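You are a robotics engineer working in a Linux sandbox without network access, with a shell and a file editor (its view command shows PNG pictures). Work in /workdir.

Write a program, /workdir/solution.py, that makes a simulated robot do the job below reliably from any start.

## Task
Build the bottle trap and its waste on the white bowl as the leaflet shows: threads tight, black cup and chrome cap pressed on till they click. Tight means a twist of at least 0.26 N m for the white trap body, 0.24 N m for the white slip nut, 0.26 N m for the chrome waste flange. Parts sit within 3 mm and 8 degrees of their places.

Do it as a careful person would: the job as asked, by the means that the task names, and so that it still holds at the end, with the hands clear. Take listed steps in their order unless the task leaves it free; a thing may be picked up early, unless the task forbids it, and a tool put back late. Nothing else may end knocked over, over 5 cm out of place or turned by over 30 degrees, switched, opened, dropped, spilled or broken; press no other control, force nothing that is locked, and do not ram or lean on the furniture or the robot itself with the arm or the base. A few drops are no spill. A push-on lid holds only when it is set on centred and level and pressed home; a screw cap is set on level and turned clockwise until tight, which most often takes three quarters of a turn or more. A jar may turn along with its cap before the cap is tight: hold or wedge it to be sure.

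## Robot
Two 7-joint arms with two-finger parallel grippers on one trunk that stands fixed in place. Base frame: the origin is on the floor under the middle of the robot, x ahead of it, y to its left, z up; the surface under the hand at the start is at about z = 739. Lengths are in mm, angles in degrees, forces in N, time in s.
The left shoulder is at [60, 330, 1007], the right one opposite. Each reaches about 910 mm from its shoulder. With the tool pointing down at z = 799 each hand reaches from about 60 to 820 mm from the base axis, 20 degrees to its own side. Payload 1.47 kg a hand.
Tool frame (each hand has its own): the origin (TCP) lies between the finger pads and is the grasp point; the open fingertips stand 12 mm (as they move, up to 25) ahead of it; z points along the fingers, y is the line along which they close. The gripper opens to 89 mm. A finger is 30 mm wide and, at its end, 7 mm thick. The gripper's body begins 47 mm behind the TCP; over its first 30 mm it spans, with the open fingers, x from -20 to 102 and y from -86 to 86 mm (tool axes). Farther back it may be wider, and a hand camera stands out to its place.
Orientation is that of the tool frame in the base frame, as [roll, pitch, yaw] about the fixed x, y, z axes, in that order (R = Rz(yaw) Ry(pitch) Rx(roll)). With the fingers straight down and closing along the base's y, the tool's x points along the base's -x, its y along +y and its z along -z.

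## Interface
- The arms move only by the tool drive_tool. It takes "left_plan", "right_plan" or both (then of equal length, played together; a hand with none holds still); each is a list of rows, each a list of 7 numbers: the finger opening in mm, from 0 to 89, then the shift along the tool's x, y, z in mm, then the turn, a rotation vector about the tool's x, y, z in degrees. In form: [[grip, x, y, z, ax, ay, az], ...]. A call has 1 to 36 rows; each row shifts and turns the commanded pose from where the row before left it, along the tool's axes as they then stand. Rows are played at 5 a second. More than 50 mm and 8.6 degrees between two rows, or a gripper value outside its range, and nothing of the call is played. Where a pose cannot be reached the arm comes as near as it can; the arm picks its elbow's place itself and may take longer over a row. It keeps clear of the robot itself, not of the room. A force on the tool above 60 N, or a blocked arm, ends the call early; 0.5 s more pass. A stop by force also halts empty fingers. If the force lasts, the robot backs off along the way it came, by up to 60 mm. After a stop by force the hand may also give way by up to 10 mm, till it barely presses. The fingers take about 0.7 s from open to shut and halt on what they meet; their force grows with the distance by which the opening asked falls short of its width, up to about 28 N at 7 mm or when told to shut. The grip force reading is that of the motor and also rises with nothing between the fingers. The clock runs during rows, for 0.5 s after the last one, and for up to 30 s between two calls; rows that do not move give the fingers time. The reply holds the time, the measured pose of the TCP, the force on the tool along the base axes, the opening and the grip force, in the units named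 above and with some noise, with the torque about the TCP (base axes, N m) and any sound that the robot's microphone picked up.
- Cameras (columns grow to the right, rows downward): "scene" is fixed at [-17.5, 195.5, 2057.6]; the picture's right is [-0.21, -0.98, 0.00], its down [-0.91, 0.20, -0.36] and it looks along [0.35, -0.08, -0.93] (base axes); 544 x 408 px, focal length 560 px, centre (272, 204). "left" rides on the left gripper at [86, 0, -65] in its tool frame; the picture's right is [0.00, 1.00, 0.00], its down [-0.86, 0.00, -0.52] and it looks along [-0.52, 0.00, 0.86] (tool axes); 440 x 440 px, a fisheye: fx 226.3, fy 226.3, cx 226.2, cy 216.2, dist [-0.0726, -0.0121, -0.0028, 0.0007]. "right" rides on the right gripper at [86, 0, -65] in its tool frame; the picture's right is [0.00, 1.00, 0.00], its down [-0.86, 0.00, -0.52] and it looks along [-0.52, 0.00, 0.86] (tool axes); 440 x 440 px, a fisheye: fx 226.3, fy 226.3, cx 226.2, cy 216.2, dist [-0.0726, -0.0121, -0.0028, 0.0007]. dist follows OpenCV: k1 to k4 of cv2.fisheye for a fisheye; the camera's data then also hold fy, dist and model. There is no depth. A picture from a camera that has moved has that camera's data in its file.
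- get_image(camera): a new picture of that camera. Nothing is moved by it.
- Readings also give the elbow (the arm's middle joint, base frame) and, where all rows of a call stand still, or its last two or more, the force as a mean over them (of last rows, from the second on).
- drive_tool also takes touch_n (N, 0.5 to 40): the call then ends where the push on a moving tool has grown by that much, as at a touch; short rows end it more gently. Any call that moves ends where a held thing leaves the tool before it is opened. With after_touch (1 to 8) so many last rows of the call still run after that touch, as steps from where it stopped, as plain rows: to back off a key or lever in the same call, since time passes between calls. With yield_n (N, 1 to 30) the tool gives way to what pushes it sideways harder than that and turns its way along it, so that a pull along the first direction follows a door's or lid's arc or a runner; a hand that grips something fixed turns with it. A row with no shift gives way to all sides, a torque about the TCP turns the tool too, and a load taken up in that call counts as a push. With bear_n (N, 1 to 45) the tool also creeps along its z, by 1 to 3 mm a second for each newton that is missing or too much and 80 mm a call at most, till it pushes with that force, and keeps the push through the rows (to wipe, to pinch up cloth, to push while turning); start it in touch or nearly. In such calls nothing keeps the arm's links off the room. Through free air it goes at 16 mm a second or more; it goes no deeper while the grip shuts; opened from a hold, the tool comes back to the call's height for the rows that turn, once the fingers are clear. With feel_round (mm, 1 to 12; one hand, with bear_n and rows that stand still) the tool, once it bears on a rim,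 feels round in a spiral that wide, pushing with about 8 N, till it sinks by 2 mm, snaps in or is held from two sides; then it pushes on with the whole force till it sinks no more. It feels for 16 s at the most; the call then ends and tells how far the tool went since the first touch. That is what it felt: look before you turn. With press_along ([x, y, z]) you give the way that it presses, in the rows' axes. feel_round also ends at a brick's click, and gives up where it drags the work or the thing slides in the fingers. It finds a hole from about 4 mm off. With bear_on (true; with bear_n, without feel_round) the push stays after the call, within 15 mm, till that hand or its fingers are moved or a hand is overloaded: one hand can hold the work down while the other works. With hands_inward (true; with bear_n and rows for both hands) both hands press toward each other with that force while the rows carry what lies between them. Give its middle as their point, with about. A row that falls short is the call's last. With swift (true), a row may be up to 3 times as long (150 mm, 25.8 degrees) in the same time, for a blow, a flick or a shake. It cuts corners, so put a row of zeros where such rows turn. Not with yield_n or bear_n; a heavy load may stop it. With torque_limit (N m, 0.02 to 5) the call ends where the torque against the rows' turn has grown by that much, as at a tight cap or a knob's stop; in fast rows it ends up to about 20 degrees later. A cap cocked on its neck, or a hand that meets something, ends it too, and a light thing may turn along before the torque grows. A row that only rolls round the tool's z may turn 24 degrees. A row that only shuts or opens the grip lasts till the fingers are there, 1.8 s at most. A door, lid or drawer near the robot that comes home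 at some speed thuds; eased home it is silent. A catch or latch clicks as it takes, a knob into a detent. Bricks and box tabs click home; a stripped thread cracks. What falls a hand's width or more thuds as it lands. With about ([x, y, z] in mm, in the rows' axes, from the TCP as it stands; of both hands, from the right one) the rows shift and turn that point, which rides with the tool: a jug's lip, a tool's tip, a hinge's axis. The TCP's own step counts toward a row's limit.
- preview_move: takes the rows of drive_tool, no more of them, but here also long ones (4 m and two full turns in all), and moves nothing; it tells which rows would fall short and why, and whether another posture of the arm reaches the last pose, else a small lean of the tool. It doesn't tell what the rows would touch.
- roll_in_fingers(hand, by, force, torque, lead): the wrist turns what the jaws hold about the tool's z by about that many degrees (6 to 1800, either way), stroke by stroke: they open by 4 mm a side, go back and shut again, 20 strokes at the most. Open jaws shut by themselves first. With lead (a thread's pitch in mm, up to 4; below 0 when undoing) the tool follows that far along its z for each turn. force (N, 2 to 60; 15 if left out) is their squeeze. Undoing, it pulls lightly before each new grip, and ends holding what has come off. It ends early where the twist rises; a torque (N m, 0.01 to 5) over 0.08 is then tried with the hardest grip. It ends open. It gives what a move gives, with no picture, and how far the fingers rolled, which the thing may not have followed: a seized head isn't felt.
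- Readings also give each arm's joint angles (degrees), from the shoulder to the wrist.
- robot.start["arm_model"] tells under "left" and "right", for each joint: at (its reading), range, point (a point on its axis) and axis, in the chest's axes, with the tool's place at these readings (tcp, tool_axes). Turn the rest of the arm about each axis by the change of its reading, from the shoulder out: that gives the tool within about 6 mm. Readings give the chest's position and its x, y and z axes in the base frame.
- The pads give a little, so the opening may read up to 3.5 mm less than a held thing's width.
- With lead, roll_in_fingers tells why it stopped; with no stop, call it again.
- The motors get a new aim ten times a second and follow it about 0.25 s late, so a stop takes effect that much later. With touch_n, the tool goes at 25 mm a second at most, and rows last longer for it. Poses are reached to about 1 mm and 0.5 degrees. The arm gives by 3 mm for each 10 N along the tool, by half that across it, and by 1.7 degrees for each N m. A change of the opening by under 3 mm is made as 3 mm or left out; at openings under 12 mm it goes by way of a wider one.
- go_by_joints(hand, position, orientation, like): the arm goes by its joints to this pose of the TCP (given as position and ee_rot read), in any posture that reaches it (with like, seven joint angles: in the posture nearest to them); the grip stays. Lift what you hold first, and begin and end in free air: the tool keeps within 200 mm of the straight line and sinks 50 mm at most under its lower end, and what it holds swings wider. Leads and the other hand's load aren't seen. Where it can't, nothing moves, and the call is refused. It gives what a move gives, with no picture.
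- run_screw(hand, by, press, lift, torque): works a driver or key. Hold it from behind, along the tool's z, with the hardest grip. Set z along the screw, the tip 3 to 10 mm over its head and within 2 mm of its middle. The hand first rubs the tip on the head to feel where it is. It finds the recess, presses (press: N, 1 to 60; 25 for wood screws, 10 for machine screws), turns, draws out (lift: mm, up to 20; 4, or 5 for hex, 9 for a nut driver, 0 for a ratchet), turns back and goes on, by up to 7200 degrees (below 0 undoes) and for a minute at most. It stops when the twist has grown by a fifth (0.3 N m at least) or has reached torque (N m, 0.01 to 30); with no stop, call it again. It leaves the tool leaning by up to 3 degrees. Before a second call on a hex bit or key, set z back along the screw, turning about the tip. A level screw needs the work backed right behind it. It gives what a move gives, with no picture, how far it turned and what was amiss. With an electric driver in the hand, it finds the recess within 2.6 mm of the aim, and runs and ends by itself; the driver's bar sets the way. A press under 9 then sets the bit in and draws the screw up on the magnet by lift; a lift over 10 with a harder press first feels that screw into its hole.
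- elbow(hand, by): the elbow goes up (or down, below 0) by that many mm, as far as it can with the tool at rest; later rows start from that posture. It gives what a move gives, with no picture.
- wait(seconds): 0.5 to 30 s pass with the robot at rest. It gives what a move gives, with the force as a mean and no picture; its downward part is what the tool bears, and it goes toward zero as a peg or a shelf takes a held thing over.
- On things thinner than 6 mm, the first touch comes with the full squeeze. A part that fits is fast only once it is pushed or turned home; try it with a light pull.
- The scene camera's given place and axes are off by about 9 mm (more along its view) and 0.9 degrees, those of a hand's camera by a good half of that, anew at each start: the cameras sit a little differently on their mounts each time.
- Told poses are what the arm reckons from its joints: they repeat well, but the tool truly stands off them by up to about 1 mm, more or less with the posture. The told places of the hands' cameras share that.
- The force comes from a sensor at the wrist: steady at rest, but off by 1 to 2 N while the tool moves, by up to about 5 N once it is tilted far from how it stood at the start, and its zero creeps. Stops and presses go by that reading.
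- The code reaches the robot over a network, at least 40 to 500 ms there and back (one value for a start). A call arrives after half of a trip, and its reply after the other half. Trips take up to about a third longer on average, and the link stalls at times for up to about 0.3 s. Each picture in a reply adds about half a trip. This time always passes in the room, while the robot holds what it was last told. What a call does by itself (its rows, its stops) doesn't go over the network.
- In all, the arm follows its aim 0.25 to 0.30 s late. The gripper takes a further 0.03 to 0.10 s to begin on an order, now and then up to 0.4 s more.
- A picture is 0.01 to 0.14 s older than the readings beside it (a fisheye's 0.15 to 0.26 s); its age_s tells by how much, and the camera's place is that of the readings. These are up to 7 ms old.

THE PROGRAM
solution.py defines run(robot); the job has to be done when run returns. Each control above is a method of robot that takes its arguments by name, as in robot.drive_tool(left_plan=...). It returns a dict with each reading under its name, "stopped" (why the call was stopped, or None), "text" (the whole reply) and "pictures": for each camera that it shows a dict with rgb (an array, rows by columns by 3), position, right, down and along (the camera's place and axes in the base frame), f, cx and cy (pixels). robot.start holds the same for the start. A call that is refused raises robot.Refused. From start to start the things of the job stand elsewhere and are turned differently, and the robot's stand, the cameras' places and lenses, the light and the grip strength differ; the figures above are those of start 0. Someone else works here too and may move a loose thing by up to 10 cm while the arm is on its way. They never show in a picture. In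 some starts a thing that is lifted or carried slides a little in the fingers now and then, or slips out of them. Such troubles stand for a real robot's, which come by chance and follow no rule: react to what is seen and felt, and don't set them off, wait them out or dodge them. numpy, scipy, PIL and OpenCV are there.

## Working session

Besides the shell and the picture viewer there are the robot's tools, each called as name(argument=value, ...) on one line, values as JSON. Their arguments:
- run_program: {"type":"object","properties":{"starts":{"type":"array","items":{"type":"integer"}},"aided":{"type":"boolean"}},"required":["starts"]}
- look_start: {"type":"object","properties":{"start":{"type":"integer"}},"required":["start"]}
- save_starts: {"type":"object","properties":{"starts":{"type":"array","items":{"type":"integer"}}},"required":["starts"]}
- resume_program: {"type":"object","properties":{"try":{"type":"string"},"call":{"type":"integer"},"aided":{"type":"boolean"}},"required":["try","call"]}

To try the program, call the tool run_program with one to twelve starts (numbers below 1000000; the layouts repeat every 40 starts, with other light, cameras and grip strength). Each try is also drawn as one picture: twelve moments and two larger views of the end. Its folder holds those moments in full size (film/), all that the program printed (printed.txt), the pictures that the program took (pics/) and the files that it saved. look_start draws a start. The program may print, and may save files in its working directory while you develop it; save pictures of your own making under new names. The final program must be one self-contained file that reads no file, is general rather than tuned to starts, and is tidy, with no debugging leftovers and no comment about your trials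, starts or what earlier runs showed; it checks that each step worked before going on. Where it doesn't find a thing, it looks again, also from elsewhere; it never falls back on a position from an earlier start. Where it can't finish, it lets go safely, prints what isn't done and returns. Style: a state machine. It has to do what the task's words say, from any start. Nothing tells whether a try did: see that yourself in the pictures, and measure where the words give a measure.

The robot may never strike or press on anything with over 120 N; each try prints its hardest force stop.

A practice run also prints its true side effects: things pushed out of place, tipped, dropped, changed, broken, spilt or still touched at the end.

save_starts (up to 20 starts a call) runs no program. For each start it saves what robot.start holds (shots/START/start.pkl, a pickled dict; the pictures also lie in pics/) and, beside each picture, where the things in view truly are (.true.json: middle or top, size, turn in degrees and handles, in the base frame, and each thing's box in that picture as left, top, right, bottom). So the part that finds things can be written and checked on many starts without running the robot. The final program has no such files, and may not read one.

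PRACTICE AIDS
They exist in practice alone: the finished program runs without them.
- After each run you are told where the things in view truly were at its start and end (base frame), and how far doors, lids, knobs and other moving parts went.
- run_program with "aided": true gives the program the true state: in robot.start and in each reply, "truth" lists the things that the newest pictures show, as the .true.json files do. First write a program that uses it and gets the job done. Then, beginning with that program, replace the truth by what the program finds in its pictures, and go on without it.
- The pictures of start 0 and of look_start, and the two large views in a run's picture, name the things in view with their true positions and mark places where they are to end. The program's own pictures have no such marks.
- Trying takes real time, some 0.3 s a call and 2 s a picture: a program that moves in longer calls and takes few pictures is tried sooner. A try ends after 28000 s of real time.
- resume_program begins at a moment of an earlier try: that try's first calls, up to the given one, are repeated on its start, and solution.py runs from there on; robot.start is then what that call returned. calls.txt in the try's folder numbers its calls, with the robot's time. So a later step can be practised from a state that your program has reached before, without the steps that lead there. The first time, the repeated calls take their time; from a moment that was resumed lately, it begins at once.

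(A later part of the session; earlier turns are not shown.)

```bash
cd /workdir && ls -la . src dev runs | head -100 && cat src/*.py
```

```text
.:
total 64
drwxr-xr-x  8 agent agent  4096 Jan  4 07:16 .
drwxr-xr-x 22 root  root   4096 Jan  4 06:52 ..
drwxr-xr-x  2 agent agent  4096 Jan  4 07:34 dev
drwxr-xr-x  2 agent agent  4096 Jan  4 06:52 pics
drwxr-xr-x 14 agent agent  4096 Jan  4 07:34 runs
drwxr-xr-x 42 agent agent  4096 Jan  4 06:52 shots
-rw-r--r--  1 agent agent 29161 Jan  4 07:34 solution.py
drwxr-xr-x  2 agent agent  4096 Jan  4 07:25 src
drwxr-xr-x  3 agent agent  4096 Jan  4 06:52 start0

dev:
total 6020
drwxr-xr-x 2 agent agent    4096 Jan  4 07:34 .
drwxr-xr-x 8 agent agent    4096 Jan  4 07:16 ..
-rw-r--r-- 1 agent agent    1259 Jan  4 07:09 cam.py
-rw-r--r-- 1 agent agent     552 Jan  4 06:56 e1.py
-rw-r--r-- 1 agent agent    1354 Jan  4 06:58 e2.py
-rw-r--r-- 1 agent agent    1950 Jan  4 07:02 e3.py
-rw-r--r-- 1 agent agent    1931 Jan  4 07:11 e4.py
-rw-r--r-- 1 agent agent    1734 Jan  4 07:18 e5.py
-rw-r--r-- 1 agent agent    1130 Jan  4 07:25 e6.py
-rw-r--r-- 1 agent agent    1683 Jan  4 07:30 e7.py
-rw-r--r-- 1 agent agent     605 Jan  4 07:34 e8.py
-rw-r--r-- 1 agent agent  868608 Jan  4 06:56 leaf0.png
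-rw-r--r-- 1 agent agent    2352 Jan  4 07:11 lib0.py
-rw-r--r-- 1 agent agent 2797025 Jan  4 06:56 m0.png
-rw-r--r-- 1 agent agent      91 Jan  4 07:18 mk.sh
-rw-r--r-- 1 agent agent     754 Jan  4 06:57 mont.py
-rw-r--r-- 1 agent agent    1128 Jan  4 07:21 s_body0.pkl
-rw-r--r-- 1 agent agent    1173 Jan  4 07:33 s_body1.pkl
-rw-r--r-- 1 agent agent    1173 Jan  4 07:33 s_body2.pkl
-rw-r--r-- 1 agent agent     964 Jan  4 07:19 s_cal.pkl
-rw-r--r-- 1 agent agent    1166 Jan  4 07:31 s_seal.pkl
-rw-r--r-- 1 agent agent    2352 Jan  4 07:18 shapes0.py
-rw-r--r-- 1 agent agent    1107 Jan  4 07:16 t1.py
-rw-r--r-- 1 agent agent    4354 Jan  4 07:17 t2.py
-rw-r--r-- 1 agent agent     275 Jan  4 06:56 truth.py
-rw-r--r-- 1 agent agent 1667514 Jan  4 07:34 v.png
-rw-r--r-- 1 agent agent  712752 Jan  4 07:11 v2.png
-rw-r--r-- 1 agent agent    4871 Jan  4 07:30 x0.py

runs:
total 56
drwxr-xr-x 14 agent agent 4096 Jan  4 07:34 .
drwxr-xr-x  8 agent agent 4096 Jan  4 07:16 ..
drwxr-xr-x  3 agent agent 4096 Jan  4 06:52 002_start1
drwxr-xr-x  4 agent agent 4096 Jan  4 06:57 004_start0
drwxr-xr-x  4 agent agent 4096 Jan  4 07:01 005_start0
drwxr-xr-x  4 agent agent 4096 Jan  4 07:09 006_start5
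drwxr-xr-x  4 agent agent 4096 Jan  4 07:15 007_start2
drwxr-xr-x  4 agent agent 4096 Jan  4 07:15 007_start4
drwxr-xr-x  4 agent agent 4096 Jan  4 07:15 007_start8
drwxr-xr-x  4 agent agent 4096 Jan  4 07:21 008_start4
drwxr-xr-x  4 agent agent 4096 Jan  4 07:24 009_start4
drwxr-xr-x  4 agent agent 4096 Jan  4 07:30 010_start4
drwxr-xr-x  4 agent agent 4096 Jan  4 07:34 011_start4
drwxr-xr-x  4 agent agent 4096 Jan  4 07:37 012_start4

src:
total 40
drwxr-xr-x 2 agent agent 4096 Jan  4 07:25 .
drwxr-xr-x 8 agent agent 4096 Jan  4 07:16 ..
-rw-r--r-- 1 agent agent 2471 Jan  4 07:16 a_geom.py
-rw-r--r-- 1 agent agent 2947 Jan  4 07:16 b_cam.py
-rw-r--r-- 1 agent agent 4850 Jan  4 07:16 c_shape.py
-rw-r--r-- 1 agent agent 5559 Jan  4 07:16 d_fit.py
-rw-r--r-- 1 agent agent 5506 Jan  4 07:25 f_arm.py
"""Builds the bottle trap on its bowl, part by part, in the leaflet's order.

The parts are known by their shapes. The hand cameras are calibrated on the
bowl, and find each part by fitting its outline: on the table, in the fingers
and on the stack. Lengths are in mm, angles in degrees, poses 4 x 4 matrices.
"""
import itertools
from dataclasses import dataclass
from enum import Enum, auto

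import cv2
import numpy as np
from scipy.spatial.transform import Rotation

# ---------------------------------------------------------------- geometry

X, Y, Z = np.eye(3)
DOWN = np.diag([-1.0, 1.0, -1.0])
HANDS = ("left", "right")


def norm(v):
    return np.linalg.norm(v, axis=-1)


def unit(v):
    v = np.asarray(v, float)
    return v / (norm(v)[..., None] + 1e-12)


def turn(vector):
    """Rotation matrix of a rotation vector."""
    return cv2.Rodrigues(np.radians(np.asarray(vector, float)))[0]


def turn_vector(matrix):
    return Rotation.from_matrix(matrix[:3, :3]).as_rotvec(degrees=True)


def swing(a, b):
    """The smallest rotation that takes direction a to direction b."""
    axis = np.cross(a, b)
    if norm(axis) < 1e-9:
        axis = np.cross(a, X if abs(a[0]) < 0.9 else Y)
    return turn(unit(axis) * angle_between(a, b))


def angle_between(a, b):
    return np.degrees(np.arccos(np.clip(unit(a) @ unit(b), -1, 1)))


def heading(v):
    return np.degrees(np.arctan2(v[1], v[0]))


def wrap(angle):
    return (angle + 180) % 360 - 180


def pose(position=(0, 0, 0), rotation=np.eye(3)):
    result = np.eye(4)
    result[:3, :3], result[:3, 3] = rotation, position
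    return result


def inverse(p):
    return pose(-p[:3, 3] @ p[:3, :3], p[:3, :3].T)


def apply(p, points):
    return np.asarray(points, float) @ p[:3, :3].T + p[:3, 3]


def shifted(p, shift):
    return pose(p[:3, 3] + shift, p[:3, :3])


def turned(p, rotation, about):
    """Pose p after a rotation about a point, both in p's parent frame."""
    return pose(about - rotation @ about, rotation) @ p


def between(a, b, share):
    rotation = a[:3, :3] @ turn(share * turn_vector(inverse(a) @ b))
    return pose(a[:3, 3] + share * (b[:3, 3] - a[:3, 3]), rotation)


def apart(a, b):
    """Distance and angle from one pose to another."""
    return norm(a[:3, 3] - b[:3, 3]), norm(turn_vector(inverse(a) @ b))


def fingertip(gap):
    """How far the fingertips stand ahead of the TCP at an opening."""
    return -30.3 + np.sqrt(55.0 ** 2 - (gap / 2 - 9.4) ** 2)


# ----------------------------------------------------------------- cameras

class View:
    """A picture, with the pose of the camera and of the hand that carries it."""

    def __init__(self, picture, tool=None, gap=None, mount=np.eye(4)):
        self.rgb = np.asarray(picture["rgb"], np.float32)
        axes = np.column_stack([picture[k] for k in ("right", "down", "along")])
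        self.told = pose(picture["position"], Rotation.from_matrix(axes).as_matrix())
        self.camera = self.told @ mount
        self.focal = picture["f"]
        self.centre = np.array([picture["cx"], picture["cy"]])
        self.tool, self.gap = tool, gap
        self.angles = np.linspace(0, 1.3, 600)
        if "dist" in picture:
            series = np.polyval([*picture["dist"][::-1], 1], self.angles ** 2)
            self.radii = self.focal * self.angles * series
        else:
            self.radii = self.focal * np.tan(self.angles)

    def pixels(self, local):
        """Pixels of points that are given in the camera's frame."""
        off_axis = np.hypot(local[..., 0], local[..., 1]) + 1e-9
        radius = np.interp(np.arctan2(off_axis, local[..., 2]), self.angles, self.radii)
        return self.centre + local[..., :2] * (radius / off_axis)[..., None]

    def project(self, points):
        return self.pixels(apply(inverse(self.camera), points))

    def sample(self, pixels, image=None, interpolation=cv2.INTER_LINEAR):
        """Colours at an array of pixels with one or two leading axes."""
        image = self.rgb if image is None else image
        grid = pixels.astype(np.float32).reshape(-1, pixels.shape[-2], 2)
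        values = cv2.remap(image, grid, None, interpolation, borderMode=cv2.BORDER_REPLICATE)
        return values.reshape(pixels.shape[:-1] + image.shape[2:])

    def sees(self, points):
        """Which points are in the picture and not behind the camera's own hand."""
        pixels = self.project(points)
        size = np.array(self.rgb.shape[1::-1])
        seen = np.all((pixels > 4) & (pixels < size - 5), axis=-1)
        if self.tool is None:
            return seen
        seen &= (norm(pixels - self.centre) < 210) & (pixels[..., 1] < 362)
        eye = apply(inverse(self.tool), self.camera[:3, 3])
        rays = apply(inverse(self.tool), points[seen]) - eye + 1e-9
        half, tip = self.gap / 2, fingertip(self.gap)
        free = np.ones(len(rays), bool)
        for side, box in itertools.product((1, -1), (
                [[-17, half - 1, tip - 45], [17, half + 8, tip + 1]],
                [[-10, half, tip - 45], [10, half + 16, tip - 8]],
                [[-19, half - 1, -60], [19, half + 26, tip - 38]])):
            reach = ((np.array(box) * [1, side, 1] - eye)[:, None] / rays)
            enter, leave = reach.min(axis=0).max(axis=1), reach.max(axis=0).min(axis=1)
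            free &= (enter > leave) | (enter > 1) | (leave < 0)
        seen[seen] = free
        return seen


# ------------------------------------------------------------------ shapes

class Lathe:
    """A solid of revolution; its section is a ring of (radius, height) corners."""

    CELL, PAD = 0.25, 4.0

    def __init__(self, section, frame=np.eye(4)):
        self.section, self.frame = np.array(section, float), frame
        self.low = self.section[:, 1].min() - self.PAD
        cells = (self.section - [0, self.low]) / self.CELL
        self.grid = np.zeros((cells.max(axis=0)[::-1] + self.PAD / self.CELL).astype(int), np.uint8)
        cv2.fillPoly(self.grid, [np.round(cells).astype(np.int32)], 1)

    def contains(self, points):
        local = apply(inverse(self.frame), points)
        column = (np.hypot(local[..., 0], local[..., 1]) / self.CELL + 0.5).astype(int)
        row = ((local[..., 2] - self.low) / self.CELL + 0.5).astype(int)
        rows, columns = self.grid.shape
        return self.grid[np.clip(row, 0, rows - 1), np.minimum(column, columns - 1)] > 0

    def contours(self, eye, spacing):
        """Points, tangents and outward normals of its rims, and of its flanks from an eye."""
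        eye = apply(inverse(self.frame), eye)
        steps = np.roll(self.section, -1, axis=0) - self.section
        normals = unit(steps[:, ::-1] * [1, -1])
        found = []
        for corner, step, normal, before in zip(self.section, steps, normals, np.roll(normals, 1, axis=0)):
            if corner[0] > 1:
                angles = np.linspace(0, 2 * np.pi, int(2 * np.pi * corner[0] / spacing) + 2)[:-1]
                radial = np.column_stack([np.cos(angles), np.sin(angles), 0 * angles])
                mean = unit(normal + before)
                found.append((radial * corner[0] + Z * corner[1], np.cross(Z, radial),
                              radial * mean[0] + Z * mean[1], np.full(len(angles), normal @ before < 0.6)))
            cosine = (normal @ corner - normal[1] * eye[2]) / (normal[0] * np.hypot(*eye[:2]) + 1e-9)
            count = int(norm(step) / spacing + 0.3)
            if abs(cosine) < 1 and count and corner[0] + step[0] / 2 > 1:
                line = corner + step * (np.arange(count)[:, None] + 0.5) / count
                for side in (1, -1):
                    radial = turn(Z * (heading(eye) + side * np.degrees(np.arccos(cosine)))) @ X
                    plane = np.array([radial, Z])
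                    found.append((line @ plane, np.tile(unit(step) @ plane, (count, 1)),
                                  np.tile(normal @ plane, (count, 1)), np.ones(count, bool)))
        points, tangents, outward, sharp = (np.concatenate(column) for column in zip(*found))
        rotation = self.frame[:3, :3].T
        return apply(self.frame, points), tangents @ rotation, outward @ rotation, sharp


class Shape:
    """A rigid thing made of solids of revolution."""

    def __init__(self, *lathes):
        self.lathes = lathes
        self.skin = np.concatenate([self._skin(lathe) for lathe in lathes])
        self.radius, self.height = lathes[0].section.max(axis=0)
        self.middle = Z * self.height / 2
        self.extent = norm(self.skin - self.middle).max()

    @staticmethod
    def _skin(lathe, spacing=6):
        points = []
        for a, b in zip(lathe.section, np.roll(lathe.section, -1, axis=0)):
            for radius, height in np.linspace(a, b, int(norm(b - a) / spacing) + 2)[:-1]:
                angles = np.linspace(0, 2 * np.pi, int(2 * np.pi * radius / spacing) + 2)[:-1]
                points += [(radius * np.cos(t), radius * np.sin(t), height) for t in angles]
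        return apply(lathe.frame, points)

    def contains(self, points):
        return np.any([lathe.contains(points) for lathe in self.lathes], axis=0)

    def blocks(self, points, directions, nearest=0.8):
        """Which rays run into the shape."""
        steps = np.arange(nearest, 2 * self.extent, 1.5)[:, None]
        return self.contains(points[:, None] + steps * directions[:, None]).any(axis=1)

    def edges(self, eye, spacing):
        """What an eye sees of it: edge points, the way across each, and if it is on the outline."""
        columns = zip(*(lathe.contours(eye, spacing) for lathe in self.lathes))
        points, tangents, outward, sharp = (np.concatenate(column) for column in columns)
        sight = unit(eye - points)
        seen = ~self.blocks(points + 0.45 * outward, sight, 0)
        points, tangents, outward, sharp, sight = (a[seen] for a in (points, tangents, outward, sharp, sight))
        across = unit(np.cross(tangents, sight))
        across *= np.where(np.sum(across * outward, axis=1) < 0, -1, 1)[:, None]
        outline = ~self.blocks(points + 0.45 * across, -sight, -3)
        crowded = self.blocks(points + 1.5 * across, sight) & outline
        keep = (outline | sharp) & ~crowded
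        return points[keep], across[keep], outline[keep]


# --------------------------------------------------------- fitting outlines

class EdgeMatch:
    """The edges of one shape in one view, with the picture's steps across each."""

    STEP = 0.5

    def __init__(self, view, shape, in_camera, reach, hiders=(), spacing=2.0):
        self.view = view
        world = view.camera @ in_camera
        eye = inverse(in_camera)[:3, 3]
        spacing *= max(1, norm(eye - shape.middle) / 200)
        points, across, outline = shape.edges(eye, spacing)
        seen = view.sees(apply(world, points)) & view.sees(apply(world, points + 1.2 * across))
        for other, where in hiders:
            there = apply(inverse(where) @ world, points)
            sight = unit(apply(inverse(where), view.camera[:3, 3]) - there)
            start = np.sum((other.middle - there) * sight, axis=1) - other.extent
            nearest = there + sight * (start + other.extent)[:, None]
            near = seen & (norm(nearest - other.middle) < other.extent) & (start > -2 * other.extent)
            entry = there + sight * np.maximum(start, 0)[:, None]
            seen[near] = ~other.blocks(entry[near], sight[near])
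        self.points, self.outline = points[seen], outline[seen]
        self.count = len(self.points)
        if not self.count:
            return
        self.pixels = view.pixels(apply(in_camera, self.points))
        along = np.cross(across[seen], unit(eye - self.points))
        tangent = unit(view.pixels(apply(in_camera, self.points + 0.1 * along)) - self.pixels)
        self.normals = tangent[:, ::-1] * [1, -1]
        self.offsets = np.arange(-reach, reach + self.STEP / 2, self.STEP)
        spots = np.arange(-reach - 2, reach + 2 + self.STEP / 2, self.STEP)
        line = self.pixels[:, None] + spots[:, None] * self.normals[:, None]
        colours = sum(view.sample(line + slide * tangent[:, None], interpolation=cv2.INTER_CUBIC)
                      for slide in (-1, 0, 1)) / 3
        slope = norm(colours[:, 2:] - colours[:, :-2])
        level = np.sqrt(norm(colours[:, 4:-4]) / 200 + 0.1)
        before, here, after = slope[:, 2:-4], slope[:, 3:-3], slope[:, 4:-2]
        peak = (here >= before) & (here > after)
        self.places = self.offsets + peak * self.STEP * (after - before) / (4 * here - 2 * (before + after) + 1e-6)
        strength = np.maximum(here / level - 2.5, 0) * peak
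        self.strength = strength / (strength + 20)

    def moved(self, in_camera):
        """How far each point has moved across its edge in the picture."""
        return np.sum((self.view.pixels(apply(in_camera, self.points)) - self.pixels) * self.normals, axis=1)

    def pull(self, in_camera, blur):
        """For each point, the way to the likeliest step near it, and a weight."""
        way = self.places - self.moved(in_camera)[:, None]
        likelihood = self.strength ** 2 * np.exp(-0.5 * (way / blur) ** 2)
        total = likelihood.sum(axis=1) + 1e-9
        weight = total / (total + 0.08) * np.where(self.outline, 1, 0.4)
        return (likelihood * way).sum(axis=1) / total, weight

    def support(self, in_camera):
        """For each point, how clearly the picture has an edge right there."""
        way = self.places - self.moved(in_camera)[:, None]
        return (np.minimum(3 * self.strength, 1) * np.exp(-0.5 * way ** 2)).max(axis=1)


def fit_edges(pairs, layout, spread, reach, hiders=(), spacing=2.0):
    """Finds the unknowns for which shapes best cover the edges in their views.

    pairs holds (view, shape); layout(x) gives each shape's pose in its camera.
    The unknowns x are expected within spread of zero, the edges within reach
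    pixels. Returns x and the share of the edges that the pictures bear out.
    """
    spread = np.asarray(spread, float)
    x = np.zeros(len(spread))
    blurs = [max(reach / 2, 1.0)]
    while blurs[-1] > 1:
        blurs.append(max(blurs[-1] / 2, 1.0))
    for blur in blurs + [0.7]:
        matches = [EdgeMatch(view, shape, where, round(2 * blur + 1.5), hiders, spacing)
                   for (view, shape), where in zip(pairs, layout(x))]
        if sum(match.count for match in matches) < 12:
            return x, 0.0

        def each(method, values, *more):
            return [method(match, where, *more) for match, where in zip(matches, layout(values)) if match.count]

        slopes = np.column_stack([np.concatenate(each(EdgeMatch.moved, x + 0.02 * step)) / 0.02
                                  for step in np.eye(len(x))])
        prior = (blur / spread) ** 2
        for _ in range(5):
            way, weight = (np.concatenate(column) for column in zip(*each(EdgeMatch.pull, x, blur)))
            weighted = slopes.T * weight
            x = x + np.linalg.solve(weighted @ slopes + np.diag(prior), weighted @ way - prior * x)
    support = np.concatenate(each(EdgeMatch.support, x))
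    weight = np.concatenate([np.where(match.outline, 1, 0.4) for match in matches if match.count])
    return x, float(support @ weight / weight.sum())


def fit_pose(shape, views, guess, spread, reach, hiders=(), axes=np.eye(3), spacing=2.0):
    """Refines a shape's pose; spread is the doubt along and about the given axes."""
    middle = apply(guess, shape.middle)
    to_cameras = [inverse(view.camera) for view in views]

    def placed(x):
        return shifted(turned(guess, turn(axes @ x[3:]), middle), axes @ x[:3])

    x, score = fit_edges([(view, shape) for view in views], lambda x: to_cameras @ placed(x),
                         spread, reach, hiders, spacing)
    return placed(x), score


# -------------------------------------------------------------------- arms

class Setback(Exception):
    """A step didn't work out."""


class Link:
    """The robot's controls, with their latest readings."""

    def __init__(self, robot):
        self.robot, self.readings = robot, robot.start

    def call(self, control, **arguments):
        try:
            reply = getattr(self.robot, control)(**arguments)
        except self.robot.Refused as refusal:
            raise Setback(f"{control} was refused: {refusal}") from refusal
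        if "left_position" in reply:
            self.readings = reply
        return reply


class Kinematics:
    """An arm's joints, for postures with the elbow up."""

    def __init__(self, model, chest):
        self.rest = np.array(model["at"])
        self.low, self.high = np.array(model["range"]).T
        self.points = apply(chest, model["point"])
        self.axes = unit(model["axis"]) @ chest[:3, :3].T
        axes = Rotation.from_matrix(np.transpose(model["tool_axes"])).as_matrix()
        self.tool = chest @ pose(model["tcp"], axes)
        self.shoulder = self.points[0]

    def forward(self, joints):
        """The tool's pose, and each joint's place and axis."""
        rotation, shift, points, axes = np.eye(3), np.zeros(3), [], []
        for point, axis, angle in zip(self.points, self.axes, joints - self.rest):
            points.append(rotation @ point + shift)
            axes.append(rotation @ axis)
            rotation = rotation @ turn(axis * angle)
            shift = points[-1] - rotation @ point
        return pose(shift, rotation) @ self.tool, np.array(points), np.array(axes)

    def solve(self, target, seed=None):
        """Joint angles for a pose with room to spare, or None."""
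        wrist = apply(target, -247 * Z) - self.shoulder
        if norm(wrist) > 725:
            return None
        if seed is None:
            sense = np.sign(self.axes[0, 2])
            seed = [sense * heading(wrist), 20, 0, 90, 0, 70, -sense * wrap(heading(target[:3, 0]) - heading(wrist))]
        joints, free = np.array(seed, float), [0, 1, 3, 4, 5, 6]
        for _ in range(40):
            tool, points, axes = self.forward(joints)
            error = np.r_[(target[:3, 3] - tool[:3, 3]) / 5, turn_vector(target @ inverse(tool))]
            if norm(error) < 0.05:
                joints[[4, 6]] = wrap(joints[[4, 6]])
                room = np.minimum(joints - self.low, self.high - joints).min()
                return joints if room > 12 and norm(points[5] - self.shoulder) < 638 else None
            slopes = np.hstack([np.cross(axes, tool[:3, 3] - points) * np.radians(1) / 5, axes])[free]
            step = np.linalg.solve(slopes @ slopes.T + 1e-3 * np.eye(6), slopes @ error)
            joints[free] += step * min(1, 25 / np.abs(step).max())
            joints[3] = max(joints[3], 35)
        return None


class Arm:
    """One arm: its readings, the pose that it was last told, and its camera."""

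    def __init__(self, link, name):
        self.link, self.name = link, name
        start = link.robot.start
        chest = pose(start["chest position"], np.transpose(start["chest axes"]))
        self.kinematics = Kinematics(start["arm_model"][name], chest)
        self.aim, self.grip = self.tool, 89.0
        self.mount = np.eye(4)

    def read(self, what):
        return np.array(self.link.readings[f"{self.name}_{what}"], float)

    @property
    def tool(self):
        return pose(self.read("position"), Rotation.from_euler("xyz", self.read("ee_rot"), degrees=True).as_matrix())

    @property
    def gap(self):
        return float(self.read("finger_gap"))

    def play(self, poses, **options):
        """Plays one row for each pose; returns the reply that ended it."""
        for first in range(0, len(poses), 36):
            rows = []
            for target in poses[first:first + 36]:
                step = inverse(self.aim) @ target
                rows.append([float(v) for v in (self.grip, *step[:3, 3], *turn_vector(step))])
                self.aim = target
            reply = self.link.call("drive_tool", **{f"{self.name}_plan": rows}, **options)
            if reply["stopped"] or "bear_n" in options or "out of reach" in reply["text"]:
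                self.aim = self.tool
                break
        return reply

    def path(self, targets, step, twist):
        poses, start = [], self.aim
        for target in targets:
            distance, angle = apart(start, target)
            count = int(max(distance / step, angle / twist)) + 1
            poses += [between(start, target, (i + 1) / count) for i in range(count)]
            start = target
        return poses

    def move(self, *targets, step=45.0, twist=8.4, rest=0, **options):
        return self.play(self.path(targets, step, twist) + [targets[-1]] * rest, **options)

        self.grip = float(np.clip(opening, 0, 89))
        return self.play([self.aim])

    def swing_to(self, target, joints):
        angles = Rotation.from_matrix(target[:3, :3]).as_euler("xyz", degrees=True)
        reply = self.link.call("go_by_joints", hand=self.name, position=target[:3, 3].tolist(),
                               orientation=angles.tolist(), like=joints.tolist())
        self.aim = target
        return reply

    def look(self):
        picture = self.link.call("get_image", camera=self.name)["pictures"][self.name]
        return View(picture, self.tool, self.gap, self.mount)
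```

```bash
cd /workdir && cat dev/x0.py dev/shapes0.py dev/mk.sh dev/e8.py
```

```text
import pickle,os,time
STD=('time_s','left_','right_','chest','left joints','right joints')
class Rec:
    def __init__(s,robot,start):
        s.r=robot; s.Refused=robot.Refused; s.start=dict(robot.start); s.T={}; s.verbose=False
        if 'arm_model' not in s.start: s.start['arm_model']=pickle.load(open(f'/workdir/shots/{start%40}/start.pkl','rb'))['arm_model']
        for t in robot.start.get('truth') or []: s.T[t['name']]=t
    def __getattr__(s,k):
        def f(**kw):
            r=getattr(s.r,k)(**kw)
            for t in r.get('truth') or []: s.T[t['name']]=t
            ex=[l[:260] for l in r['text'].split('\n') if not l.startswith(STD) and l!='taken']
            if ex: print('  #',s.r._n,k,ex)
            return r
        return f
def rep(a,tag=''):
    print(a.link.robot.r._n-1,tag,a.read('position'),'yaw %.1f'%heading(a.tool[:3,0]),'F',a.read('contact_force'),'T',a.read('wrist_torque'),'gap',a.gap,a.read('finger_force'))
def ori(a,p,yaw,lean=0): return turn(Z*(heading(np.asarray(p)-a.kinematics.shoulder)+180+yaw))@DOWN@turn(Y*lean)
def jump(a,P):
    q=a.kinematics.solve(P); assert q is not None
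    a.swing_to(P,q)
def park(a):
    p=[330,420 if a.name=='left' else -420,1080]; jump(a,pose(p,ori(a,p,0)))
SH={n:mk(n) for n in SEC}; hold=Shape(Lathe(HOLDER))
def calib(a,c):
    top=c+Z*56; vs=[]
    jump(a,pose(top+Z*130,ori(a,top,-90)))
    for yaw,dz,tx,ty in ((-90,60,0,0),(-45,110,15,0),(0,60,0,20),(40,90,-15,-10),(90,60,0,0)):
        R=ori(a,top,yaw)@turn(X*tx)@turn(Y*ty); a.move(pose(top-R[:,2]*dz,R),rest=2); vs.append(a.look())
    mt=lambda x:pose(x[:3],turn(x[3:6]))
    x,sc=fit_edges([(v,SH['white trap bowl']) for v in vs],lambda x:[inverse(v.told@mt(x))@pose(c+x[6:]) for v in vs],[4,4,4,.6,.6,.6,5,5,5],14,[(hold,pose(c))])
    print('calib',a.name,x,sc); a.mount=mt(x); a.base=c+x[6:]
    a.move(shifted(a.aim,Z*80))
def locate(a,n,yaw=0):
    T=a.link.robot.T; sh=SH[n]
    c=np.array(T[n]['centre']); jump(a,pose([c[0],c[1],a.base[2]+170],ori(a,c,yaw-50))); a.play([a.aim]); vs=[a.look()]
    t=T[n]; c=np.array(t['centre'])
    a.move(pose([c[0],c[1],max(t['foot_top_z'][1]+40,a.base[2]+65)],ori(a,c,yaw)),rest=2); vs.append(a.look())
    if 'body' in n:
        cands=[]
        for sd in (1,-1):
            R=turn(Z*t['yaw'])@turn(Y*10)@turn(X*95*sd)
            cands.append(fit_pose(sh,vs,pose(c-R@[14,0,42],R),[3,3,3,5,5,5],8))
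        P,sc=max(cands,key=lambda c:c[1])
    else: P,sc=fit_pose(sh,vs,pose([c[0],c[1],a.base[2]]),[2,2,.3,.01,.01,.01],4)
    print('locate',n,P[:3,3],round(sc,2)); return P
def pick(a,n,zc,width,grip,yaw=0):
    P=locate(a,n,yaw)
    G=pose(P[:3,3]+Z*(zc+fingertip(width)),a.aim[:3,:3])
    a.set_grip(width+14); a.move(G,step=20,rest=1); a.set_grip(grip); rep(a,'grasp')
    a.H=inverse(a.tool)@P
    a.move(shifted(G,Z*130),step=30)
def inhand(a,n,v=None):
    v=v or a.look()
    P,sc=fit_pose(SH[n],[v],a.tool@a.H,[2,.5,1,.3,2,.3],4,axes=a.tool[:3,:3])
    H=inverse(a.tool)@P; print('inhand',n,a.H[:3,3],'->',H[:3,3],turn_vector(H@inverse(a.H)),round(sc,2)); return H
def above(a,z,yaw=0,lift=30):
    R=ori(a,a.base,yaw); S=pose(a.base+Z*z-R@a.H[:3,3],R)
    p=a.aim[:3,3]; a.move(pose([p[0],p[1],max(p[2],S[2,3]+lift)],a.aim[:3,:3]),shifted(S,Z*max(lift,p[2]-S[2,3])),shifted(S,Z*4),rest=2)
    return S
def probe(a,dz,n,fmax,tag=''):
    for i in range(n):
        a.move(shifted(a.aim,-Z*dz)); rep(a,tag+' z=%.1f'%((a.tool@a.H)[2,3]-a.base[2]))
        if a.read('contact_force')[2]>fmax: break
def dump(arms,name,**kw): pickle.dump(({h:{k:v for k,v in vars(a).items() if k not in('link','kinematics')} for h,a in arms.items()},kw),open(f'/workdir/dev/{name}.pkl','wb')); print('DUMP',name,arms['left'].link.robot.r._n-1)
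def setup(robot,start,name=None):
    rec=Rec(robot,start); link=Link(rec); arms={h:Arm(link,h) for h in HANDS}; kw={}
    if name:
        st,kw=pickle.load(open(f'/workdir/dev/{name}.pkl','rb'))
        for h in HANDS: vars(arms[h]).update(st[h])
    return rec,arms,arms['left'],arms['right'],kw
def tru(rec,*ns):
    for n in ns: t=rec.T[n]; print('   true',n,t['centre'],t['yaw'],t['tilt'],t['foot_top_z'])
def wallpick(a,n,w,ri,zc,extra,yaw=0,side=1):
    P=locate(a,n,yaw); Rr=a.aim[:3,:3]
    face=np.sqrt(ri**2-14.7**2); mid=(face+w/2)/2; op=w/2-face+extra
    G=pose(P[:3,3]+Z*(zc+fingertip(14))+Rr[:,1]*mid*side,Rr)
    a.set_grip(op); a.move(shifted(G,Z*10),rest=1); a.move(G,step=1.5,touch_n=2); rep(a); a.set_grip(0); rep(a,'grasp'); a.H=inverse(a.tool)@P
    a.move(shifted(G,Z*130),step=30); return op
def screw(a,n,deg=20,f=5,tq=.4):
    t0=a.read('wrist_torque')[2]
    for i in range(n):
        dz=np.clip((a.read('contact_force')[2]-f)*.3,-1,1)
        a.play([shifted(a.aim@pose(rotation=turn(Z*deg*k/2)),Z*dz) for k in (1,2)],torque_limit=tq); rep(a,'turn %d'%(deg*(i+1)))
        if a.read('wrist_torque')[2]-t0>tq*.8: break
OUT=pose([0,0,38],turn(Y*90))
SEC={
'white trap bowl':[[(0,0),(27.2,0),(27.1,43),(25.8,56),(24.3,56),(24.1,3),(0,3)]],
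'green bowl seal':[[(21.1,0),(22.7,0),(23.7,6.7),(25.9,6.9),(26,9),(21.2,9)]],
'white trap body':[[(27.6,0),(29.3,0),(29.6,15.3),(26.4,19),(26,58.6),(20.9,64.7),(20.7,84),(17.2,84),(16.5,14),(26.3,14)],[(0,22),(16.3,22),(16.3,45),(17.6,45),(17.6,57.3),(14.4,57.3),(14,27),(0,27)]],
'grey inlet pipe':[[(14,0),(16.1,0),(16,95),(13.7,95)]],
'blue cone washer':[[(16.7,0),(19.4,0),(20.8,3),(20.9,9),(16.1,9)]],
'white slip nut':[[(22.4,0),(24.6,0),(24.8,18.3),(23.6,20),(16.6,20),(17.1,16.7),(21.7,16.7)]],
'black waste cup':[[(17.2,0),(19.5,0),(19.7,12),(23.9,18.5),(24.2,41.3),(26,41.5),(25.9,46),(21.4,46),(20.5,18),(17,15)]],
'yellow basin gasket':[[(26.5,0),(28.9,0),(28.9,11),(20.9,11),(20.7,4.5),(26.5,4.5)]],
'chrome waste flange':[[(14,0),(18.8,0),(19.5,24.5),(28.5,24.5),(28.9,31),(19.8,32),(17.7,28.7),(17.3,3.7),(13.5,3.5)]],
'teal hair catcher':[[(0,0),(16.6,0),(16.8,20),(14.4,20),(14.8,3),(4,3),(3.8,44),(0,44)]],
'chrome waste cap':[[(4.5,0),(8.3,0),(8.3,11.5),(25.3,11.8),(25.8,15.3),(15,18),(0,19),(0,10),(4.5,10)]],
}
HOLDER=[(27.5,0),(35,0),(35,10),(27.5,10)]
def mk(n,sec=None):
    sec=sec or SEC[n]
    return Shape(*[Lathe(s,OUT if i else np.eye(4)) for i,s in enumerate(sec)])
def tool_of(r,h): return pose(r[h+'_position'],Rotation.from_euler('xyz',r[h+'_ee_rot'],degrees=True).as_matrix())
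def overlay(view,items,scale=4,half=60,hiders=()):
    c=view.project(apply(items[0][1],items[0][0].middle)); x0,y0=int(c[0])-half,int(c[1])-half
    M=np.array([[1/scale,0,x0],[0,1/scale,y0]])
    im=cv2.warpAffine(view.rgb,M,(2*half*scale,2*half*scale),flags=cv2.WARP_INVERSE_MAP|cv2.INTER_CUBIC)
    im=(255*(im.clip(0,255)/255)**.75).astype(np.uint8)
    for sh,P in items:
        m=EdgeMatch(view,sh,inverse(view.camera)@P,2,hiders)
        if not m.count: continue
        for p,o in zip(m.pixels,m.outline):
            cv2.circle(im,(int(round((p[0]-x0)*scale)),int(round((p[1]-y0)*scale))),1,(255,0,0) if o else (0,255,255),-1)
    return im
def save(ims,cols,f='/workdir/dev/v.png'):
    ims=list(ims)
    while len(ims)%cols: ims.append(0*ims[0])
    cv2.imwrite(f,np.vstack([np.hstack(ims[i:i+cols]) for i in range(0,len(ims),cols)])[...,::-1])
np.set_printoptions(precision=2,suppress=True,linewidth=160)
cd /workdir; cat src/[a-d]_*.py src/f_arm.py dev/shapes0.py dev/x0.py dev/$1 > solution.py
def run(robot):
    rec,arms,L,R,_=setup(robot,4,'s_cal'); L.aim=L.tool; L.grip=62
    top=L.base+Z*136; n='white trap body'
    L.move(pose(top+Z*8.5,ori(L,top,150)),step=20,rest=1); L.set_grip(0); rep(L)
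    L.move(shifted(L.aim,-Z*1.5))
    for k in range(4):
        screw(L,4); L.look(); tru(rec,n,'white trap bowl')
        if L.read('wrist_torque')[2]>.32: break
    for f in (10,20,30,40):
        L.set_grip(52); L.move(L.aim@pose(rotation=turn(-Z*40))); L.set_grip(0); L.move(shifted(L.aim,-Z*f*.4)); screw(L,3,12,f); L.look(); tru(rec,n,'white trap bowl')
        L.move(shifted(L.aim,Z*f*.4))
```

```bash
cd /workdir && ls runs/012_start4 runs/012_start4/film runs/012_start4/pics; cat runs/012_start4/printed.txt | head -30; sed -n 80,110p runs/008_start4/calls.txt | cut -c1-200; cat dev/e5.py dev/e7.py
```

```text
runs/012_start4:
calls.txt
film
film.png
pics
printed.txt
solution.py

runs/012_start4/film:
00_40s.png
01_50s.png
02_61s.png
03_71s.png
04_82s.png
05_96s.png
06_101s.png
07_114s.png
08_128s.png
09_142s.png
10_158s.png
11_172s.png

runs/012_start4/pics:
112_left.json
112_left.png
121_left.json
121_left.png
126_left.json
126_left.png
132_left.json
132_left.png
138_left.json
138_left.png
147_left.json
147_left.png
157_left.json
157_left.png
167_left.json
167_left.png
177_left.json
177_left.png
2  [531.6 -12.7 896.5] yaw 113.9 F [ 0.   0.2 -0.1] T [-0.03  0.   -0.01] gap 0.0 22.0
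4 turn 20 [531.4 -13.4 893.7] yaw 94.1 F [-0.1  0.  -0.3] T [ 0.   -0.03 -0.01] gap 0.0 21.8
5 turn 40 [532.1 -12.3 892.8] yaw 73.8 F [-0.1  0.1 -0.3] T [ 0.   -0.03 -0.01] gap 0.0 22.1
6 turn 60 [531.6 -13.  891.7] yaw 53.9 F [ 0.1  0.  -0.3] T [-0.01  0.01 -0.01] gap 0.0 21.6
7 turn 80 [531.6 -13.4 890.6] yaw 33.9 F [ 0.   0.  -0.3] T [ 0.   -0.01 -0.01] gap 0.0 21.2
   true white trap body [622.0, 204.0, 778.0] -113.0 120 [721.0, 834.0]
   true white trap bowl [532.0, -13.0, 779.0] -89.0 0 [751.0, 807.0]
9 turn 20 [531.9 -12.6 889.3] yaw 14.2 F [-0.3  0.1 -0.2] T [-0.02 -0.04  0.  ] gap 0.0 21.5
10 turn 40 [531.8 -13.1 888.6] yaw -6.0 F [-0.1  0.3 -0.2] T [-0.05 -0.02 -0.01] gap 0.0 21.5
11 turn 60 [532.1 -12.6 887.3] yaw -26.0 F [ 0.   0.3 -0.1] T [-0.04 -0.01  0.  ] gap 0.0 21.3
12 turn 80 [531.6 -13.4 887.1] yaw -46.0 F [ 0.   0.3 -0.2] T [-0.04  0.   -0.01] gap 0.0 21.7
   true white trap body [622.0, 204.0, 778.0] -113.0 120 [721.0, 834.0]
   true white trap bowl [532.0, -13.0, 779.0] -89.0 0 [751.0, 807.0]
14 turn 20 [531.5 -12.7 885.7] yaw -66.0 F [ 0.2  0.1 -0.3] T [-0.01  0.02 -0.01] gap 0.0 21.9
15 turn 40 [531.6 -12.6 884.8] yaw -85.7 F [-0.3  0.1 -0.2] T [-0.01 -0.04 -0.01] gap 0.0 22.1
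16 turn 60 [531.4 -13.  884.1] yaw -106.1 F [ 0.1  0.3 -0.1] T [-0.03  0.   -0.01] gap 0.0 21.9
17 turn 80 [531.7 -12.4 883.3] yaw -125.8 F [-0.2  0.1 -0.2] T [-0.01 -0.04 -0.01] gap 0.0 21.8
   true white trap body [622.0, 204.0, 778.0] -113.0 120 [721.0, 834.0]
   true white trap bowl [532.0, -13.0, 779.0] -89.0 0 [751.0, 807.0]
19 turn 20 [531.3 -13.7 881.9] yaw -146.2 F [-0.1  0.  -0.2] T [ 0.   -0.02 -0.01] gap 0.0 21.9
20 turn 40 [531.2 -12.8 881. ] yaw -165.8 F [0. 0. 0.] T [ 0.    0.   -0.01] gap 0.0 22.0
21 turn 60 [531.6 -13.  880. ] yaw 173.8 F [-0.3  0.1 -0.3] T [-0.02 -0.05 -0.01] gap 0.0 21.6
22 turn 80 [531.7 -12.2 878.6] yaw 154.1 F [-0.3 -0.1 -0.6] T [ 0.01 -0.05  0.  ] gap 0.0 21.9
   true white trap body [622.0, 204.0, 778.0] -113.0 120 [721.0, 834.0]
   true white trap bowl [532.0, -13.0, 779.0] -89.0 0 [751.0, 807.0]
28 turn 12 [531.3 -13.  873.9] yaw -177.9 F [-0.2 -0.1  0.1] T [-0.01 -0.04  0.  ] gap 0.0 22.9
29 turn 24 [531.2 -13.1 872.8] yaw 170.1 F [-0.7 -0.3 -0.2] T [ 0.02 -0.07 -0.02] gap 0.0 22.7
30 turn 36 [531.6 -13.3 871.6] yaw 158.2 F [ 0.   0.2 -0.3] T [-0.03 -0.02 -0.01] gap 0.0 22.7
   true white trap body [622.0, 204.0, 778.0] -113.0 120 [721.0, 834.0]
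   true white trap bowl [532.0, -13.0, 779.0] -89.0 0 [751.0, 807.0]
80 103.0 s drive_tool
81 103.8 s drive_tool
82 104.7 s drive_tool
83 104.8 s get_image
84 106.3 s drive_tool
85 107.4 s drive_tool
86 107.5 s get_image
87 108.5 s drive_tool
88 113.8 s go_by_joints
89 115.2 s drive_tool
90 115.3 s get_image
def run(robot):
    rec,arms,L,R,_=setup(robot,4)
    c=np.array(rec.T['white trap bowl']['centre'])-Z*28
    park(L); calib(R,c); park(R); calib(L,c)
    dump(arms,'s_cal')
    n='green bowl seal'; pick(L,n,3,52,49); 
    S=above(L,56); inhand(L,n); probe(L,1,14,4); L.look(); L.set_grip(62); L.move(shifted(L.aim,Z*30),rest=1); L.look(); tru(rec,n); L.move(shifted(L.aim,Z*80)); L.grip=89
    dump(arms,'s_seal')
    n='white trap body'; P=locate(L,n)
    a=P[:3,2]; y=unit(np.cross(a,Z)); up=np.cross(y,a)
    z=-up*np.cos(np.radians(40))-a*np.sin(np.radians(40)); x=np.cross(y,z)
    if x[2]<0: x,y=-x,-y
    Rg=np.column_stack([x,y,z]); G=pose(apply(P,Z*81)-z*(fingertip(41)-8),Rg)
    L.move(shifted(L.aim,Z*100)); L.set_grip(62)
    jump(L,shifted(G,Z*150)); L.move(shifted(G,-z*40),rest=2); L.look(); L.move(G,step=10); rep(L); L.set_grip(0); rep(L,'grasp'); L.H=inverse(L.tool)@P
    L.move(shifted(G,Z*200),step=30,rest=1); H=inhand(L,n)
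    for yaw in range(0,360,15):
        S=pose(L.base+Z*58,turn(Z*yaw))@inverse(L.H); q=L.kinematics.solve(shifted(S,Z*80))
        if q is not None: print(yaw,q.round())
        if q is not None and abs(wrap(heading(S[:3,2])-10))<8: S0=S
    jump(L,shifted(S0,Z*80)); L.move(shifted(S0,Z*10),rest=2); L.H=inhand(L,n)
    W=L.aim@L.H; W=pose(L.base+Z*60,swing(W[:3,2],Z)@W[:3,:3]); L.move(W@inverse(L.H),rest=1); rep(L)
    probe(L,1,16,5); L.look(); tru(rec,n,'green bowl seal')
    dump(arms,'s_body0')
    L.set_grip(62); L.move(shifted(L.aim,-L.aim[:3,2]*40),rest=1); L.look(); tru(rec,n,'green bowl seal')
    L.move(shifted(L.aim,Z*60)); top=L.base+Z*135
    jump(L,pose(top+Z*90,ori(L,top,150))); L.move(shifted(L.aim,-Z*50),rest=2); L.look();tru(rec,n)
    dump(arms,'s_body1')
def run(robot):
    rec,arms,L,R,_=setup(robot,4,'s_cal'); L.look()
    n='green bowl seal'; op=wallpick(L,n,52,21.1,4.5,10,-30)
    S=above(L,56); inhand(L,n); L.move(shifted(L.aim,-Z*4)); probe(L,1,10,3); L.look(); L.set_grip(op); rep(L); L.move(shifted(L.aim,Z*30),rest=1); L.look(); tru(rec,n); L.move(shifted(L.aim,Z*80)); L.grip=89
    dump(arms,'s_seal')
    n='white trap body'; P=locate(L,n)
    a=P[:3,2]; y=unit(np.cross(a,Z)); up=np.cross(y,a)
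    z=-up*np.cos(np.radians(40))-a*np.sin(np.radians(40)); x=np.cross(y,z)
    if x[2]<0: x,y=-x,-y
    Rg=np.column_stack([x,y,z]); G=pose(apply(P,Z*81)-z*(fingertip(41)-8),Rg)
    L.move(shifted(L.aim,Z*100)); L.set_grip(62)
    jump(L,shifted(G,Z*150)); L.move(shifted(G,-z*40)); L.move(G,step=10); L.set_grip(0); L.H=inverse(L.tool)@P
    L.move(shifted(G,Z*200),step=30,rest=1)
    for yaw in range(0,360,15):
        S=pose(L.base+Z*60,turn(Z*yaw))@inverse(L.H); q=L.kinematics.solve(shifted(S,Z*80))
        if q is not None and abs(wrap(heading(S[:3,2])-10))<8: S0=S
    jump(L,shifted(S0,Z*80)); L.move(shifted(S0,Z*10),rest=2); L.H=inhand(L,n)
    W=L.aim@L.H; W=pose(L.base+Z*61,swing(W[:3,2],Z)@W[:3,:3]); L.move(W@inverse(L.H),rest=1)
    L.move(shifted(L.aim,-Z*14),step=1,touch_n=3); rep(L,'z=%.1f'%((L.tool@L.H)[2,3]-L.base[2]))
    L.set_grip(62); L.move(shifted(L.aim,-L.aim[:3,2]*40),rest=1); L.look(); tru(rec,n,'green bowl seal')
    L.move(shifted(L.aim,Z*60)); top=L.base+Z*136
    jump(L,pose(top+Z*90,ori(L,top,160))); L.move(shifted(L.aim,-Z*(90+15-23.5)),step=20,rest=1); L.set_grip(0); rep(L)
    dump(arms,'s_body1')
    screw(L,16); L.look(); tru(rec,n,'white trap bowl')
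    dump(arms,'s_body2')
```

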